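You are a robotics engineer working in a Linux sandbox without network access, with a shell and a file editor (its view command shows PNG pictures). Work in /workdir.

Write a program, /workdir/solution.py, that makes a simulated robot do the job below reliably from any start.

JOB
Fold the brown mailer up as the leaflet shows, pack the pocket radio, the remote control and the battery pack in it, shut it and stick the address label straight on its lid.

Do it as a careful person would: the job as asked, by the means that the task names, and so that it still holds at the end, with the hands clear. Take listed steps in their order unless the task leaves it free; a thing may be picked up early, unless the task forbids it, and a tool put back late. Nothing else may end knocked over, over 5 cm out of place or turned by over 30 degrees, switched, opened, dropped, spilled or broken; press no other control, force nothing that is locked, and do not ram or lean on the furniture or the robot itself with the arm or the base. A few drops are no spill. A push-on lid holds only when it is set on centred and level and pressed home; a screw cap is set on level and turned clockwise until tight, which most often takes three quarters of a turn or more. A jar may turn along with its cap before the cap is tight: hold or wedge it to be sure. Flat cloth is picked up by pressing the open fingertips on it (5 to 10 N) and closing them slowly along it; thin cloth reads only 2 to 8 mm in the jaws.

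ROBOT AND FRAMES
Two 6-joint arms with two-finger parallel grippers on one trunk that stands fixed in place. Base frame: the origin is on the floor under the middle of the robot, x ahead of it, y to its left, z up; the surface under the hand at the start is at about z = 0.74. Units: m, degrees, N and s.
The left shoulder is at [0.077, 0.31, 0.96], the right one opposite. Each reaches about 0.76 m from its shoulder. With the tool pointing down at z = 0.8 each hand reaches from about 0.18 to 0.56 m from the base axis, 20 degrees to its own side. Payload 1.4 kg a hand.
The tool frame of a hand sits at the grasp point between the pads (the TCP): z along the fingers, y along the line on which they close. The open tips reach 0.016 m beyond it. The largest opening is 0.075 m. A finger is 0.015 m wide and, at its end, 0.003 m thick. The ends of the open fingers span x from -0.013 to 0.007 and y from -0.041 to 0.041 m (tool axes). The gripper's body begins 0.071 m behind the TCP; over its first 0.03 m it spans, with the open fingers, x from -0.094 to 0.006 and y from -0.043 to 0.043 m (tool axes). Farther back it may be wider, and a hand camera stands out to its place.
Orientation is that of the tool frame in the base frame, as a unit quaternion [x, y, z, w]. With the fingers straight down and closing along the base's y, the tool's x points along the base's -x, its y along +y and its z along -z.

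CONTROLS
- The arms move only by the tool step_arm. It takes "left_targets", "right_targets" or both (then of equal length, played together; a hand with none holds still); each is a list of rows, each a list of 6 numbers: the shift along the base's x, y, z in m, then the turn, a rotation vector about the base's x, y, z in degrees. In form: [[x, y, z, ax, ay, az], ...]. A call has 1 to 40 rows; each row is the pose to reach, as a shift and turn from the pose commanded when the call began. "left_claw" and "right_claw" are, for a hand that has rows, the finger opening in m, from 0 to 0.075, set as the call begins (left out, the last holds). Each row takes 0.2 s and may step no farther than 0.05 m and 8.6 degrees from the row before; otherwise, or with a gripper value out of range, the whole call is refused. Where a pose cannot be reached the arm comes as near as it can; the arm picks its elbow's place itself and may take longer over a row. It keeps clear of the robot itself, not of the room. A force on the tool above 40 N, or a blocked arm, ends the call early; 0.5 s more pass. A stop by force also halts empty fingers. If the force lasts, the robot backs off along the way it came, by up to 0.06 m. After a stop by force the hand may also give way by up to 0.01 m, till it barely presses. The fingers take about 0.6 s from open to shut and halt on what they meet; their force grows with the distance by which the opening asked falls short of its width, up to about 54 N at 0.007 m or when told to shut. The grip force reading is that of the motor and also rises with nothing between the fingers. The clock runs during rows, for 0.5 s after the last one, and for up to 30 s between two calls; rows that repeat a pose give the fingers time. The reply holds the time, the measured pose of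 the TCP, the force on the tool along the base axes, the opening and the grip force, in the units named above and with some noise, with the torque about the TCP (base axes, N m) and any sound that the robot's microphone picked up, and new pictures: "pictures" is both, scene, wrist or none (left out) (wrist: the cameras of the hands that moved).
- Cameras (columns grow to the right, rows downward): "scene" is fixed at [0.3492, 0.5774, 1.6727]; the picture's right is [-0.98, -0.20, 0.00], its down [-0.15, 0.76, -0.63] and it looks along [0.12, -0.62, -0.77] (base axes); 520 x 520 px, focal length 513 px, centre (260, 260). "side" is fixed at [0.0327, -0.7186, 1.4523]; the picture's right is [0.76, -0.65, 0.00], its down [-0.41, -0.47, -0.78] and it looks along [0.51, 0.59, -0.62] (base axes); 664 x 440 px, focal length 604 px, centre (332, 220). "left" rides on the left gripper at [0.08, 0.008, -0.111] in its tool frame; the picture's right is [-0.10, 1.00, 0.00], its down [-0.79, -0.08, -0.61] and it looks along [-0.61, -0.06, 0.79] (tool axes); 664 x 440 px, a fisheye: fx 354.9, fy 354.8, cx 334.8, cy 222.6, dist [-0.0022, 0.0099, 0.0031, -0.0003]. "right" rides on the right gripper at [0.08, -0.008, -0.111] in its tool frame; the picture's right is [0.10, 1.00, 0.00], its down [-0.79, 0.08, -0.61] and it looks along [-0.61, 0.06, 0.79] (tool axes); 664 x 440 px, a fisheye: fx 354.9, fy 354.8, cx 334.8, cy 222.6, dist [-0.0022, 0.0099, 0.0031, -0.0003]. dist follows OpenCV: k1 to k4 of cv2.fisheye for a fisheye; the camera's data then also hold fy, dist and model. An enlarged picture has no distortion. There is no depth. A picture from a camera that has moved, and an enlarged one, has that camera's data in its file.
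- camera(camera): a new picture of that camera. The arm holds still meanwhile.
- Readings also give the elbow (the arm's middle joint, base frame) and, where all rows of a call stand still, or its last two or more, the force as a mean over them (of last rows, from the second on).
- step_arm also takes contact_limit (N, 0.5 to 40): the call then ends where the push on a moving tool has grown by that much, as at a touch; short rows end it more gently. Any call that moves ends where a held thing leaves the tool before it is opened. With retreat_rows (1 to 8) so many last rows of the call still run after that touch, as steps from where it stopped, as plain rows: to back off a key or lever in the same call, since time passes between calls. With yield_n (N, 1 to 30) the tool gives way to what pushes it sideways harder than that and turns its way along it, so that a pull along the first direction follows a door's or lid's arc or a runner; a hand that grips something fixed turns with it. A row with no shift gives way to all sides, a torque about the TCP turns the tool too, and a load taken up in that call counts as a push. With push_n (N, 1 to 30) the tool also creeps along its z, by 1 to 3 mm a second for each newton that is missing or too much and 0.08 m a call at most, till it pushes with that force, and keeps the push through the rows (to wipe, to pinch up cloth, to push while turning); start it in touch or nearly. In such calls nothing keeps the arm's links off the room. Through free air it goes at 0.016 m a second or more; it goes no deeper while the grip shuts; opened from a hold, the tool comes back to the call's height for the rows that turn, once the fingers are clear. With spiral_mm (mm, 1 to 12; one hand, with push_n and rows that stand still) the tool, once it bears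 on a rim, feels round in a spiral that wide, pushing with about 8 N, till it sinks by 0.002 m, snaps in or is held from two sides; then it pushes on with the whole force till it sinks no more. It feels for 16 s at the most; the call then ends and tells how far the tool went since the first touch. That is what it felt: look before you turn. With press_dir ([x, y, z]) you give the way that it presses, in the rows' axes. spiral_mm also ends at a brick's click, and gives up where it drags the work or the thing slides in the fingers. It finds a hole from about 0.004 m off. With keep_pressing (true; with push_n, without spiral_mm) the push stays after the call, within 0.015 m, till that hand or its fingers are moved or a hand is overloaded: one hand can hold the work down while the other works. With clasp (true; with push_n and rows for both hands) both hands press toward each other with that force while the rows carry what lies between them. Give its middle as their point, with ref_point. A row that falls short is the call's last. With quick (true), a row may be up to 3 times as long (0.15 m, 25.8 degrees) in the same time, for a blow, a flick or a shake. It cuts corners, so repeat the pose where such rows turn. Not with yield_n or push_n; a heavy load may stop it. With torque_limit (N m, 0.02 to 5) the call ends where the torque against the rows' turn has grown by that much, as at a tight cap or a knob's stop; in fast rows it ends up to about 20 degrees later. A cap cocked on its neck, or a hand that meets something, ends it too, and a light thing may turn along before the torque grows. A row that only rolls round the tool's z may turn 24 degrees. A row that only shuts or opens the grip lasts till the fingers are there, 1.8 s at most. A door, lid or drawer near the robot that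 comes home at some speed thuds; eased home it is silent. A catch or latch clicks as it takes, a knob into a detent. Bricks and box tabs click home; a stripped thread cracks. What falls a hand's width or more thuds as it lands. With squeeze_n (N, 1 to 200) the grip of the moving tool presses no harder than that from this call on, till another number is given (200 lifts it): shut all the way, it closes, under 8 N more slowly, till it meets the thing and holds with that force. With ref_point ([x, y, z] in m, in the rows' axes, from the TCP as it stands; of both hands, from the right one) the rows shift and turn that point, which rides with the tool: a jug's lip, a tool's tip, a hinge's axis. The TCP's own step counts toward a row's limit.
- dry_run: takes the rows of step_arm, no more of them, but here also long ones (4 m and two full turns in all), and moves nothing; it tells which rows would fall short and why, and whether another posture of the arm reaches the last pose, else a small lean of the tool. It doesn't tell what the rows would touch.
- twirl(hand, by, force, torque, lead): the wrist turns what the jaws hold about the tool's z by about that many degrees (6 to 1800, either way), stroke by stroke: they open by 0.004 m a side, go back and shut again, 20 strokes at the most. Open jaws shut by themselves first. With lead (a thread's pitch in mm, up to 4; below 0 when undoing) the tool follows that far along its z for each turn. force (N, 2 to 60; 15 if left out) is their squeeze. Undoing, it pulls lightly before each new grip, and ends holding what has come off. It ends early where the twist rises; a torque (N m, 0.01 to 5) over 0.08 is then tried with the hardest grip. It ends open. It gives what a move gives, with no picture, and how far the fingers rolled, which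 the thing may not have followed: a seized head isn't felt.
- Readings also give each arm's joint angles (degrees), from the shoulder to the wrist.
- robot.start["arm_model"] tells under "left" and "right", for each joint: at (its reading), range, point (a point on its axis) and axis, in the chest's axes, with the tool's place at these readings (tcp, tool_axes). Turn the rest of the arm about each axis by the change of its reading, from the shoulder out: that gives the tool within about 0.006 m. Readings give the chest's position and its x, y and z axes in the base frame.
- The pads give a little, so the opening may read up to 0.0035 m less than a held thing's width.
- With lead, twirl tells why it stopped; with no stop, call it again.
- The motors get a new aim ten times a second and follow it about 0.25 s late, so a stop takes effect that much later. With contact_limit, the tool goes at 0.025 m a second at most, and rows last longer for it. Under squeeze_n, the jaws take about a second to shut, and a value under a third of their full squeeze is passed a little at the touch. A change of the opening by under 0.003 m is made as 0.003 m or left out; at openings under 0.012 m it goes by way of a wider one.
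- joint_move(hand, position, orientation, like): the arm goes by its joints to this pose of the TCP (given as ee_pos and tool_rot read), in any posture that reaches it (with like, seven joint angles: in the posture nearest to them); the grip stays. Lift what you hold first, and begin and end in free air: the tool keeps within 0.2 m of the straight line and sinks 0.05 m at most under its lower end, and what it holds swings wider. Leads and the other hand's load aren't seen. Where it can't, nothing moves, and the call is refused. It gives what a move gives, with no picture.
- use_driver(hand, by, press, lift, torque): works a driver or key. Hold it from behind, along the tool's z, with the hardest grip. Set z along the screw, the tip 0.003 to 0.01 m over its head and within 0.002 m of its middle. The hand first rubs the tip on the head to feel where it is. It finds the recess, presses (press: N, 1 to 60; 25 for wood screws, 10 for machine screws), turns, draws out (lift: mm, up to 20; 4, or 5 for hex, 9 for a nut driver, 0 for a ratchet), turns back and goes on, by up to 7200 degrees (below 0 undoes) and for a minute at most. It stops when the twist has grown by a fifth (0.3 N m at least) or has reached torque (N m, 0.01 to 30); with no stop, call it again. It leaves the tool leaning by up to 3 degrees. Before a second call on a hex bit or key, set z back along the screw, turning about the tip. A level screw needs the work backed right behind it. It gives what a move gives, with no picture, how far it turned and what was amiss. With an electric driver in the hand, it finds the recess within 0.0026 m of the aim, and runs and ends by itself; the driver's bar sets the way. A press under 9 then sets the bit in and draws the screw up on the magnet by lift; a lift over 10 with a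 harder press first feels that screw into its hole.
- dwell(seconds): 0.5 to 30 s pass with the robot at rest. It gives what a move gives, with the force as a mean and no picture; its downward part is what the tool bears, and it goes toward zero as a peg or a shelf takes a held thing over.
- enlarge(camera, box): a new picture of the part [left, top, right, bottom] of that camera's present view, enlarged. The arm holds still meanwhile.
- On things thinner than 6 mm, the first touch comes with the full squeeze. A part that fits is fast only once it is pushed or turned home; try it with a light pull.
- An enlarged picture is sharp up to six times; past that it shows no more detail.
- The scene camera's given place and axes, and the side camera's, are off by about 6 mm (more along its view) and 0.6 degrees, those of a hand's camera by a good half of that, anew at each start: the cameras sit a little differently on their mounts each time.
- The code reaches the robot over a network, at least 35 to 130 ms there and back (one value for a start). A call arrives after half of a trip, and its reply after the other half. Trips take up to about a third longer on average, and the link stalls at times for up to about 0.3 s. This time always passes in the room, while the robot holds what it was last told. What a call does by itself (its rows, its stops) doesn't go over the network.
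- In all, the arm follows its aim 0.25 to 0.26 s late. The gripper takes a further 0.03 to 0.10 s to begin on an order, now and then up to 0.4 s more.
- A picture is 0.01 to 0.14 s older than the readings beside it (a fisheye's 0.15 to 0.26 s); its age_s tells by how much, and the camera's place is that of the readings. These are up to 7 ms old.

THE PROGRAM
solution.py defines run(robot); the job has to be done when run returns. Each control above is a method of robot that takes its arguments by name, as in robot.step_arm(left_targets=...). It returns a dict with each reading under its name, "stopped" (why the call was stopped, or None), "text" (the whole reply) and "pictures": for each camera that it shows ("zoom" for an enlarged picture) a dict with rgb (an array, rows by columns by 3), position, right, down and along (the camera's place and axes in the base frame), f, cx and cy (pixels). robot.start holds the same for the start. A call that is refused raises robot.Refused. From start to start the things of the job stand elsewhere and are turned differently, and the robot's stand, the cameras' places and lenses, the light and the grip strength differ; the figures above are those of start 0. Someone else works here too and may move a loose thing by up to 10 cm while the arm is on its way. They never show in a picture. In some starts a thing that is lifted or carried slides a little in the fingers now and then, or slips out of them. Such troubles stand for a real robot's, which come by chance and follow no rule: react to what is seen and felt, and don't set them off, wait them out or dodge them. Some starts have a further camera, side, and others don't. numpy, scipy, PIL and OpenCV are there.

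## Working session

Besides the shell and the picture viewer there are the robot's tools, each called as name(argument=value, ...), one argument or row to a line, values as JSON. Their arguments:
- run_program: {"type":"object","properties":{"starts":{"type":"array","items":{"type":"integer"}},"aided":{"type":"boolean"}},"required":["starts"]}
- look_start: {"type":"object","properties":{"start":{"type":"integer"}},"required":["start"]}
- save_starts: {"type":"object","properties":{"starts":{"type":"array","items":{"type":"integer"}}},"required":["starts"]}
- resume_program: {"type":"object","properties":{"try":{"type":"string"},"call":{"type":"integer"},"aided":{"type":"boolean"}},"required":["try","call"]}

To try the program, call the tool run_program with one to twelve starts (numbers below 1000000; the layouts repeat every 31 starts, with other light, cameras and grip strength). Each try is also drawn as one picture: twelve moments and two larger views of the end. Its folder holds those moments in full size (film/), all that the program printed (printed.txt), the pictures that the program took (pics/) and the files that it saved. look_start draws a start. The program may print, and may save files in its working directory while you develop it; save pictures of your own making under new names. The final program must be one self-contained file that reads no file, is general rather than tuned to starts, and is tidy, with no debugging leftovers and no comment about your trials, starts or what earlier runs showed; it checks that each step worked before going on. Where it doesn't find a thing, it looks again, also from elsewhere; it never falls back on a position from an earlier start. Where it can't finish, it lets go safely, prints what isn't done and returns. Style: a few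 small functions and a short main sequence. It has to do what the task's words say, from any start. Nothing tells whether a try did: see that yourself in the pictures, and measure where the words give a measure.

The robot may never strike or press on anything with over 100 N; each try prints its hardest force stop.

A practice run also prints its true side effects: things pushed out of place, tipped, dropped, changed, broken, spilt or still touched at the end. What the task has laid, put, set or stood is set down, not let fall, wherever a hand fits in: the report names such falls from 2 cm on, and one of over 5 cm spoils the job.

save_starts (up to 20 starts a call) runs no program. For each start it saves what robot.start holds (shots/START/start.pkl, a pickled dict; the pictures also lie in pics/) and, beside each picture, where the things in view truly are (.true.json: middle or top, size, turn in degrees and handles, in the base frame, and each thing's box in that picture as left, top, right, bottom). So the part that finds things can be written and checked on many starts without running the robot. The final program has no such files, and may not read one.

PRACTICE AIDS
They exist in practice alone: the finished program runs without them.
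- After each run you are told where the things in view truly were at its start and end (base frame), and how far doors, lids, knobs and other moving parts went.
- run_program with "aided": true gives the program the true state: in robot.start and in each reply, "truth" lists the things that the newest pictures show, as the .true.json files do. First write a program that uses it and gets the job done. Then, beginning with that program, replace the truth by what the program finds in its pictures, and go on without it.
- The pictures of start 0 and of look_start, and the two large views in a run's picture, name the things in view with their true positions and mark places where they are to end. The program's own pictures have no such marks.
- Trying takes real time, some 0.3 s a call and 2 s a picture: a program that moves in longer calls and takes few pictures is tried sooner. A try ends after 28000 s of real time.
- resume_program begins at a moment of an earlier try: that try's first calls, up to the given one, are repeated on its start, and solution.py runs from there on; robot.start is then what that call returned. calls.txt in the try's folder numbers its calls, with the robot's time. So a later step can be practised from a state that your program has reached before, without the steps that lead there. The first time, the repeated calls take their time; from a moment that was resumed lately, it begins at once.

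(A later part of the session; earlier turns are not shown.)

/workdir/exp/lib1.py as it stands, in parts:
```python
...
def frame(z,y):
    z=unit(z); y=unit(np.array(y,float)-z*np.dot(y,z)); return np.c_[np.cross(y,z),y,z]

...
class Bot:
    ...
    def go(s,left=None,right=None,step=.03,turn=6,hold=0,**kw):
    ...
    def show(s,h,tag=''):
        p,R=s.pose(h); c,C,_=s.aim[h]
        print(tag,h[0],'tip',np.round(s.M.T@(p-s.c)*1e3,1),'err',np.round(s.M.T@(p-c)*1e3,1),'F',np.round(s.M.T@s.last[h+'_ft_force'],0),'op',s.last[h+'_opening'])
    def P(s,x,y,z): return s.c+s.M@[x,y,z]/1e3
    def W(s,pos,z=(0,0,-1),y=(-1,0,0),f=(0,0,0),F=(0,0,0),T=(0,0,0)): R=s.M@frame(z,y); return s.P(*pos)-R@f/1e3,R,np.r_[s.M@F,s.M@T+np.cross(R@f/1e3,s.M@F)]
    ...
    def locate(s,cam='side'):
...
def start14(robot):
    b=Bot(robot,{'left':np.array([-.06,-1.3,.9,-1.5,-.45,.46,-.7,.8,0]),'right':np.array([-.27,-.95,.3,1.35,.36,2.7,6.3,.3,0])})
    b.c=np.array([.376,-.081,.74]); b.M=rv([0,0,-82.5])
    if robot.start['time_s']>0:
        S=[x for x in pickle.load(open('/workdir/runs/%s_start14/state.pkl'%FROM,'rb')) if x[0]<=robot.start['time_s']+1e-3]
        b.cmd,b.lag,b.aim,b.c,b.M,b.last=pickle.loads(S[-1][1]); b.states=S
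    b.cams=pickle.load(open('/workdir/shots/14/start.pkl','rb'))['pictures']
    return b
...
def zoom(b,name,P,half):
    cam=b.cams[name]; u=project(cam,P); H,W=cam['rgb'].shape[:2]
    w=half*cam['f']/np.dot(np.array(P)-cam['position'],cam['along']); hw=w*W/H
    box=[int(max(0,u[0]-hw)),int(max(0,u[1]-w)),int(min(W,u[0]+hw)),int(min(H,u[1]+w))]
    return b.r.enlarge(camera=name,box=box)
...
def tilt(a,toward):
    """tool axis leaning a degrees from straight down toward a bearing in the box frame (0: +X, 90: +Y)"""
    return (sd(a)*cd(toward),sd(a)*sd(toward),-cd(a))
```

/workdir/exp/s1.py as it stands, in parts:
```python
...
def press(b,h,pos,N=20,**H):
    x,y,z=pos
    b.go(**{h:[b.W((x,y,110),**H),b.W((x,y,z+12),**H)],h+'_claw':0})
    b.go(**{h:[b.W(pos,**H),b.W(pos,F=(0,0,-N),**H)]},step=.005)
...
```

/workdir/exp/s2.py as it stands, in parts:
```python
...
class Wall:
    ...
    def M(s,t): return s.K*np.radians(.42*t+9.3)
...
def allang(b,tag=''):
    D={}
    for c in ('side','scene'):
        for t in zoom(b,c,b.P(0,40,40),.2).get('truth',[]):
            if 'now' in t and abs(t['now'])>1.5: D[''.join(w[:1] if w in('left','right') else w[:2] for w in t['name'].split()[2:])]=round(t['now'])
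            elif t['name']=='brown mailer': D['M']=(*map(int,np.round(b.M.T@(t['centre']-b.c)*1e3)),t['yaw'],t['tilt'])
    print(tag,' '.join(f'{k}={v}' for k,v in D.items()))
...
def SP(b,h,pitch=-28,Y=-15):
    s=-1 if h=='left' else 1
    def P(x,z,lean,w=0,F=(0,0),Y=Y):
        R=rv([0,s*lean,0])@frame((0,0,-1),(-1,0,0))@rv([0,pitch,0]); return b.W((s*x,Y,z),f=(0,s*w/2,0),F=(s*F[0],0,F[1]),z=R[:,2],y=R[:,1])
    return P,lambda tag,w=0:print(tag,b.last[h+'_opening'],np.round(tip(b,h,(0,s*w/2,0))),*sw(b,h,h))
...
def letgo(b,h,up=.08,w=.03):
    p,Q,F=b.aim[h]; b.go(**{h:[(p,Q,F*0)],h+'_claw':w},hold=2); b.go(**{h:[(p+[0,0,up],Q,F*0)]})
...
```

resume_program(
  try="runs/070_start14",
  call=258,
  aided=true,
)

```text
start 14: the program ran to its end; ended at 353 s after 39 calls; force stops 0; side effects: ml box right side is still touched; ml box right inner is still touched; ml box left side is still touched; ml box left inner is still touched; picture: runs/072_start14/film.png
truly, at the start (base frame, m): brown mailer middle [0.376, -0.081, 0.741], turned -82.0 degrees; pocket radio middle [0.334, 0.216, 0.748], turned -82.0 degrees; brown mailer inside top [0.38, -0.08, 0.743], turned -82.0 degrees; remote control middle [0.462, 0.275, 0.748], turned -116.0 degrees; battery pack middle [0.545, 0.192, 0.748], turned -96.0 degrees; address label middle [0.449, -0.428, 0.815], turned -71.0 degrees; brown mailer front wall middle [0.289, -0.093, 0.741], turned to 0.0 degrees (shut 90.0, open 0.0); brown mailer right front ear middle [0.306, -0.21, 0.741], turned to -0.0 degrees (shut 90.0, open 0.0); brown mailer right outer wall middle [0.393, -0.212, 0.741], turned to -0.0 degrees (shut 90.0, open 0.0); brown mailer left front ear middle [0.274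, 0.025, 0.741], turned to -0.0 degrees (shut 90.0, open 0.0); brown mailer right wall top middle [0.398, -0.249, 0.741], turned to 0.0 degrees (shut 90.0, open 0.0); brown mailer back wall middle [0.463, -0.069, 0.741], turned to -0.0 degrees (shut 90.0, open 0.0); brown mailer left outer wall middle [0.358, 0.05, 0.741], turned to -0.0 degrees (shut 90.0, open 0.0); brown mailer right back ear middle [0.477, -0.187, 0.741], turned to 0.0 degrees (shut 90.0, open 0.0); brown mailer right inner wall middle [0.403, -0.286, 0.741], turned to 0.0 degrees (shut 90.0, open 0.0); brown mailer left wall top middle [0.353, 0.087, 0.741], turned to 0.0 degrees (shut 90.0, open 0.0)
truly, at the end (base frame, m): brown mailer middle [0.376, 0.042, 0.741], turned -87.0 degrees; pocket radio middle [0.336, 0.222, 0.748], turned -84.0 degrees; remote control middle [0.462, 0.275, 0.748], turned -116.0 degrees; battery pack middle [0.545, 0.192, 0.748], turned -96.0 degrees; address label middle [0.449, -0.428, 0.815], turned -71.0 degrees; brown mailer left outer wall middle [0.372, 0.14, 0.776], turned to 89.8 degrees (shut 90.0, open 0.0); brown mailer left inner wall middle [0.372, 0.134, 0.776], turned to 86.3 degrees (shut 90.0, open 0.0); brown mailer right inner wall middle [0.379, -0.038, 0.777], turned to 67.2 degrees (shut 90.0, open 0.0); brown mailer right outer wall middle [0.38, -0.056, 0.776], turned to 90.4 degrees (shut 90.0, open 0.0); brown mailer right front ear middle [0.349, -0.053, 0.775], turned to 92.1 degrees (shut 90.0, open 0.0); brown mailer left wall top middle [0.372, 0.137, 0.809], turned to 94.1 degrees (shut 90.0, open 0.0); brown mailer right wall top middle [0.38, -0.052, 0.809], turned to 94.1 degrees (shut 90.0, open 0.0); brown mailer left back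 ear middle [0.403, 0.138, 0.775], turned to 89.5 degrees (shut 90.0, open 0.0); brown mailer left front ear middle [0.34, 0.136, 0.775], turned to 89.5 degrees (shut 90.0, open 0.0); brown mailer right back ear middle [0.411, -0.051, 0.775], turned to 91.6 degrees (shut 90.0, open 0.0); brown mailer left lid wing middle [0.422, 0.156, 0.861], turned to -0.0 degrees (shut 90.0, open 0.0)
truly, parts that move: brown mailer front wall turns from 90 (shut) to 0 (open) degrees: 0 at the start, 0 to 87.7 on the way, 87.7 at the end; brown mailer right front ear turns from 90 (shut) to 0 (open) degrees: -0 at the start, -0 to 92.1 on the way, 92.1 at the end; brown mailer right outer wall turns from 90 (shut) to 0 (open) degrees: -0 at the start, -0 to 90.4 on the way, 90.4 at the end; brown mailer left front ear turns from 90 (shut) to 0 (open) degrees: -0 at the start, -0 to 89.5 on the way, 89.5 at the end; brown mailer right wall top turns from 90 (shut) to 0 (open) degrees: 0 at the start, 0 to 99.6 on the way, 94.1 at the end; brown mailer back wall turns from 90 (shut) to 0 (open) degrees: -0 at the start, -0 to 89 on the way, 88.7 at the end; brown mailer left outer wall turns from 90 (shut) to 0 (open) degrees: -0 at the start, -0 to 90 on the way, 89.8 at the end; brown mailer right back ear turns from 90 (shut) to 0 (open) degrees: 0 at the start, 0 to 91.6 on the way, 91.6 at the end
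free 0.03 [-97.   9.  30.] [89.6, 94.9, 85.5, 89.5, None, 87.3, 89.0] 92.0 -0.5
 M=(-11, -2, 2, -87.0, 0) linwa=86 louwa=90 lwato=95 lfrea=90 bawa=89 frwa=87 li=6 lbaea=90
anchor 0.0087 [-97.   4.  30.] [90.0, 94.0, 86.4, 89.5, None, 87.3, 88.9] 92.0 -0.5
90 0.0 [ 98. -17. 108.] [90.0, 3.1, 2.2, 89.6, None, None, None] 91.5 145.1
open 0.07 [100. -18. 105.] [89.6, 4.4, 3.8, 89.5, 89.5, None, None] 88.9 144.7
in 0.07 [ 57. -16.  92.] [90.4, 58.9, 10.3, 90.0, 90.0, None, None] 27.0 96.9
turn 0.0599 [ 51. -16.  60.] [90.3, 99.0, 10.4, 89.8, 89.8, None, None] 26.0 44.8
130 0.0406 [ 80. -15.  38.] [90.3, 99.5, 35.6, 89.9, 89.9, None, None] 42.6 18.8
160 0.0221 [ 88. -14.  34.] [90.0, 98.9, 61.4, 89.6, 89.6, None, None] 68.2 3.0
180 0.0221 [ 87. -14.  35.] [89.9, 98.8, 61.7, 89.5, 89.5, None, None] 68.5 3.0
(0, 8) 0.0218 [ 89. -15.  34.] [89.9, 98.7, 61.9, 89.5, 89.5, None, None] 68.6 3.0
(-4, 12) 0.0227 [ 88. -16.  33.] [90.4, 96.3, 64.5, 90.0, 90.0, None, None] 68.7 2.9
(-8, 12) 0.0238 [ 88. -15.  32.] [90.4, 95.7, 65.3, 90.1, 90.0, None, None] 69.0 2.9
(-12, 12) 0.0258 [ 88. -15.  32.] [90.4, 94.8, 66.4, 92.1, 91.6, None, None] 69.2 2.9
(-12, 20) 0.026 [ 88. -17.  30.] [90.4, 94.2, 67.2, 92.1, 91.6, None, None] 69.4 2.9
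 M=(-1, -6, 1, -87.0, 0) louwa=90 linwa=86 rinwa=67 rouwa=90 rfrea=92 lwato=94 rwato=94 lfrea=90 rbaea=92 frwa=88 lbaea=90
```

```bash
cd /workdir && tail -15 runs/072_start14/calls.txt | tr '\n' ';'; cat > exp/e31.py <<'E'
FROM='072'
def run(robot):
    b=start14(robot); W=b.W; h='right'; P,show=SP(b,h)
    for sq in (35,200):
        b.go(right=[P(93,33,0)],right_claw=0,squeeze_n=sq,hold=4); show(sq)
    if b.last['right_opening']>.012:
        for l in (4,8): b.go(right=[P(95-l*.6,35,l)],hold=2); show(l)
    b.go(right=[P(95,30,0)],right_claw=0,squeeze_n=20,hold=2); show('20')
    for l,F in ((0,8),(-4,12),(-8,12),(-12,12),(-12,20)):
        b.go(**{h:[P(95-l*.6,30,l,F=(0,-F))]},hold=2); show((l,F))
    allang(b)
E
./mk e31 285
```

```text
283 343.9 s enlarge;284 345.5 s step_arm;285 345.6 s enlarge;286 346.9 s step_arm;287 347.0 s enlarge;288 348.2 s step_arm;289 348.2 s enlarge;290 349.9 s step_arm;291 350.0 s enlarge;292 351.7 s step_arm;293 351.7 s enlarge;294 353.1 s step_arm;295 353.2 s enlarge;296 353.2 s enlarge;297 353.3 s enlarge;dry ok 22 calls
```

resume_program(
  try="runs/072_start14",
  call=285,
  aided=true,
)

```text
start 14: the program ran to its end; ended at 357 s after 18 calls; force stops 0; side effects: ml box right side is still touched; ml box right inner is still touched; ml box left side is still touched; ml box left inner is still touched; picture: runs/073_start14/film.png
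truly, at the start (base frame, m): brown mailer middle [0.376, -0.081, 0.741], turned -82.0 degrees; pocket radio middle [0.334, 0.216, 0.748], turned -82.0 degrees; brown mailer inside top [0.38, -0.08, 0.743], turned -82.0 degrees; remote control middle [0.462, 0.275, 0.748], turned -116.0 degrees; battery pack middle [0.545, 0.192, 0.748], turned -96.0 degrees; address label middle [0.449, -0.428, 0.815], turned -71.0 degrees; brown mailer front wall middle [0.289, -0.093, 0.741], turned to 0.0 degrees (shut 90.0, open 0.0); brown mailer right front ear middle [0.306, -0.21, 0.741], turned to -0.0 degrees (shut 90.0, open 0.0); brown mailer right outer wall middle [0.393, -0.212, 0.741], turned to -0.0 degrees (shut 90.0, open 0.0); brown mailer left front ear middle [0.274, 0.025, 0.741], turned to -0.0 degrees (shut 90.0, open 0.0); brown mailer right wall top middle [0.398, -0.249, 0.741], turned to 0.0 degrees (shut 90.0, open 0.0); brown mailer back wall middle [0.463, -0.069, 0.741], turned to -0.0 degrees (shut 90.0, open 0.0); brown mailer left outer wall middle [0.358, 0.05, 0.741], turned to -0.0 degrees (shut 90.0, open 0.0); brown mailer right back ear middle [0.477, -0.187, 0.741], turned to 0.0 degrees (shut 90.0, open 0.0); brown mailer right inner wall middle [0.403, -0.286, 0.741], turned to 0.0 degrees (shut 90.0, open 0.0); brown mailer left wall top middle [0.353, 0.087, 0.741], turned to 0.0 degrees (shut 90.0, open 0.0)
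truly, at the end (base frame, m): brown mailer middle [0.376, 0.043, 0.741], turned -87.0 degrees; pocket radio middle [0.336, 0.222, 0.748], turned -84.0 degrees; remote control middle [0.462, 0.275, 0.748], turned -116.0 degrees; battery pack middle [0.545, 0.192, 0.748], turned -96.0 degrees; address label middle [0.449, -0.428, 0.815], turned -71.0 degrees; brown mailer left outer wall middle [0.372, 0.141, 0.776], turned to 89.9 degrees (shut 90.0, open 0.0); brown mailer left inner wall middle [0.372, 0.135, 0.776], turned to 86.3 degrees (shut 90.0, open 0.0); brown mailer right inner wall middle [0.381, -0.049, 0.777], turned to 100.0 degrees (shut 90.0, open 0.0); brown mailer right outer wall middle [0.381, -0.055, 0.776], turned to 90.4 degrees (shut 90.0, open 0.0); brown mailer right front ear middle [0.349, -0.053, 0.775], turned to 90.0 degrees (shut 90.0, open 0.0); brown mailer left wall top middle [0.372, 0.138, 0.809], turned to 94.2 degrees (shut 90.0, open 0.0); brown mailer right wall top middle [0.381, -0.051, 0.81], turned to 80.3 degrees (shut 90.0, open 0.0); brown mailer left back ear middle [0.403, 0.139, 0.775], turned to 89.5 degrees (shut 90.0, open 0.0); brown mailer left front ear middle [0.34, 0.136, 0.775], turned to 89.5 degrees (shut 90.0, open 0.0); brown mailer right back ear middle [0.412, -0.05, 0.775], turned to 90.0 degrees (shut 90.0, open 0.0); brown mailer left lid wing middle [0.422, 0.157, 0.861], turned to -0.0 degrees (shut 90.0, open 0.0)
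truly, parts that move: brown mailer front wall turns from 90 (shut) to 0 (open) degrees: 0 at the start, 0 to 87.6 on the way, 87.6 at the end; brown mailer right front ear turns from 90 (shut) to 0 (open) degrees: -0 at the start, -0 to 90 on the way, 90 at the end; brown mailer right outer wall turns from 90 (shut) to 0 (open) degrees: -0 at the start, -0 to 90.4 on the way, 90.4 at the end; brown mailer left front ear turns from 90 (shut) to 0 (open) degrees: -0 at the start, -0 to 89.7 on the way, 89.5 at the end; brown mailer right wall top turns from 90 (shut) to 0 (open) degrees: 0 at the start, 0 to 99.6 on the way, 80.3 at the end; brown mailer back wall turns from 90 (shut) to 0 (open) degrees: -0 at the start, -0 to 89 on the way, 88.7 at the end; brown mailer left outer wall turns from 90 (shut) to 0 (open) degrees: -0 at the start, -0 to 90.2 on the way, 89.9 at the end; brown mailer right back ear turns from 90 (shut) to 0 (open) degrees: 0 at the start, 0 to 90 on the way, 90 at the end
35 0.0202 [ 88. -14.  37.] [89.6, 94.0, 68.6, 89.5, 89.5, None, None] 70.8 2.9
200 0.0084 [ 93. -13.  37.] [90.0, 71.4, 108.8, 89.5, 89.5, None, None] 92.1 2.2
20 0.009 [ 95. -13.  36.] [90.0, 71.6, 108.5, 89.5, 89.5, None, None] 92.0 2.1
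(0, 8) 0.009 [ 95. -13.  35.] [90.0, 73.8, 106.4, 89.5, 89.5, None, None] 92.0 1.9
(-4, 12) 0.0092 [ 93. -15.  34.] [90.4, 77.1, 103.2, 90.0, 90.0, None, None] 92.0 1.5
  ! heard click, click
(-8, 12) 0.0109 [ 94. -15.  34.] [90.4, 79.9, 100.4, 90.0, 90.0, None, None] 92.0 1.1
(-12, 12) 0.0134 [ 95. -15.  34.] [90.4, 80.3, 100.0, 90.0, 90.0, None, None] 92.0 1.1
(-12, 20) 0.0134 [ 94. -16.  32.] [90.4, 80.3, 100.0, 90.0, 90.0, None, None] 92.0 1.1
 M=(-2, -6, 1, -87.0, 0) louwa=90 linwa=86 rinwa=100 rouwa=90 rfrea=90 lwato=94 rwato=80 lfrea=90 rbaea=90 lbaea=90
```

```bash
cd /workdir
tail -1 runs/073_start14/calls.txt; cat > exp/e32.py <<'E'
FROM='073'
def run(robot):
    b=start14(robot); W=b.W; h='right'; P,show=SP(b,h)
    b.go(right=[P(95,32,-6)],right_claw=.03,hold=2); b.go(right=[P(94,30,3)],hold=3); show('free')
    b.go(right=[P(94,30,3)],right_claw=0,squeeze_n=200,hold=3); show('sq')
    for l,F in ((-2,12),(-6,15),(-10,15)):
        b.go(**{h:[P(95-l*.6,30,l,F=(0,-F))]},hold=2); show((l,F))
    b.go(right=[P(95,32,-2)],right_claw=.03,hold=3); show('free')
    letgo(b,'left',.09); b.go(right=[P(95,120,0)]); allang(b); b.locate(); print(b.c,b.M[:2,0])
    b.go(right=[W((200,-30,200),z=tilt(30,170),y=(-1,0,0))],left=[W((-200,-30,200),z=tilt(20,10),y=(-1,0,0))])
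    b.c0=b.c; b.M0=b.M
    R=frame((np.sin(.9),-.1,-np.cos(.9)),(0,1,0)); b.go(right=[(np.array([.33,-.43,.87]),R,np.zeros(6))]); b.r.camera(camera='right')
    R=frame((np.sin(.2),0,-np.cos(.2)),(0,1,0)); b.go(right=[(np.array([.46,-.43,.87]),R,np.zeros(6))]); b.r.camera(camera='right')
    zoom(b,'side',np.array([.44,-.43,.8]),.09); zoom(b,'scene',np.array([.44,-.43,.8]),.09)
E
./mk e32 303
```

```text
303 357.0 s enlarge
dry ok 27 calls
```

```bash
cd /workdir && cat mk && cat exp/e32.py && wc -l exp/*.py
```

```text
#!/bin/bash
cd /workdir; cat exp/lib1.py exp/s1.py exp/s2.py exp/$1.py > solution.py; python3 dry.py $2 2>&1 | tail -4 | cut -c1-250
FROM='073'
def run(robot):
    b=start14(robot); W=b.W; h='right'; P,show=SP(b,h)
    b.go(right=[P(95,32,-6)],right_claw=.03,hold=2); b.go(right=[P(94,30,3)],hold=3); show('free')
    b.go(right=[P(94,30,3)],right_claw=0,squeeze_n=200,hold=3); show('sq')
    for l,F in ((-2,12),(-6,15),(-10,15)):
        b.go(**{h:[P(95-l*.6,30,l,F=(0,-F))]},hold=2); show((l,F))
    b.go(right=[P(95,32,-2)],right_claw=.03,hold=3); show('free')
    letgo(b,'left',.09); b.go(right=[P(95,120,0)]); allang(b); b.locate(); print(b.c,b.M[:2,0])
    b.go(right=[W((200,-30,200),z=tilt(30,170),y=(-1,0,0))],left=[W((-200,-30,200),z=tilt(20,10),y=(-1,0,0))])
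    b.c0=b.c; b.M0=b.M
    R=frame((np.sin(.9),-.1,-np.cos(.9)),(0,1,0)); b.go(right=[(np.array([.33,-.43,.87]),R,np.zeros(6))]); b.r.camera(camera='right')
    R=frame((np.sin(.2),0,-np.cos(.2)),(0,1,0)); b.go(right=[(np.array([.46,-.43,.87]),R,np.zeros(6))]); b.r.camera(camera='right')
    zoom(b,'side',np.array([.44,-.43,.8]),.09); zoom(b,'scene',np.array([.44,-.43,.8]),.09)
   17 exp/e1.py
   21 exp/e10.py
   30 exp/e11.py
   25 exp/e12.py
   16 exp/e13.py
   10 exp/e14.py
   16 exp/e15.py
    9 exp/e16.py
    6 exp/e17.py
   18 exp/e18.py
   25 exp/e19.py
   20 exp/e2.py
   11 exp/e20.py
   14 exp/e21.py
    8 exp/e22.py
    5 exp/e23.py
   12 exp/e24.py
    9 exp/e25.py
   20 exp/e26.py
   13 exp/e27.py
    9 exp/e28.py
   13 exp/e29.py
   16 exp/e3.py
   20 exp/e30.py
   11 exp/e31.py
   14 exp/e32.py
   14 exp/e4.py
    7 exp/e5.py
    6 exp/e6.py
   16 exp/e7.py
    5 exp/e8.py
   17 exp/e9.py
   81 exp/lib0.py
  138 exp/lib1.py
   61 exp/model.py
   81 exp/s1.py
  162 exp/s2.py
  976 total
```

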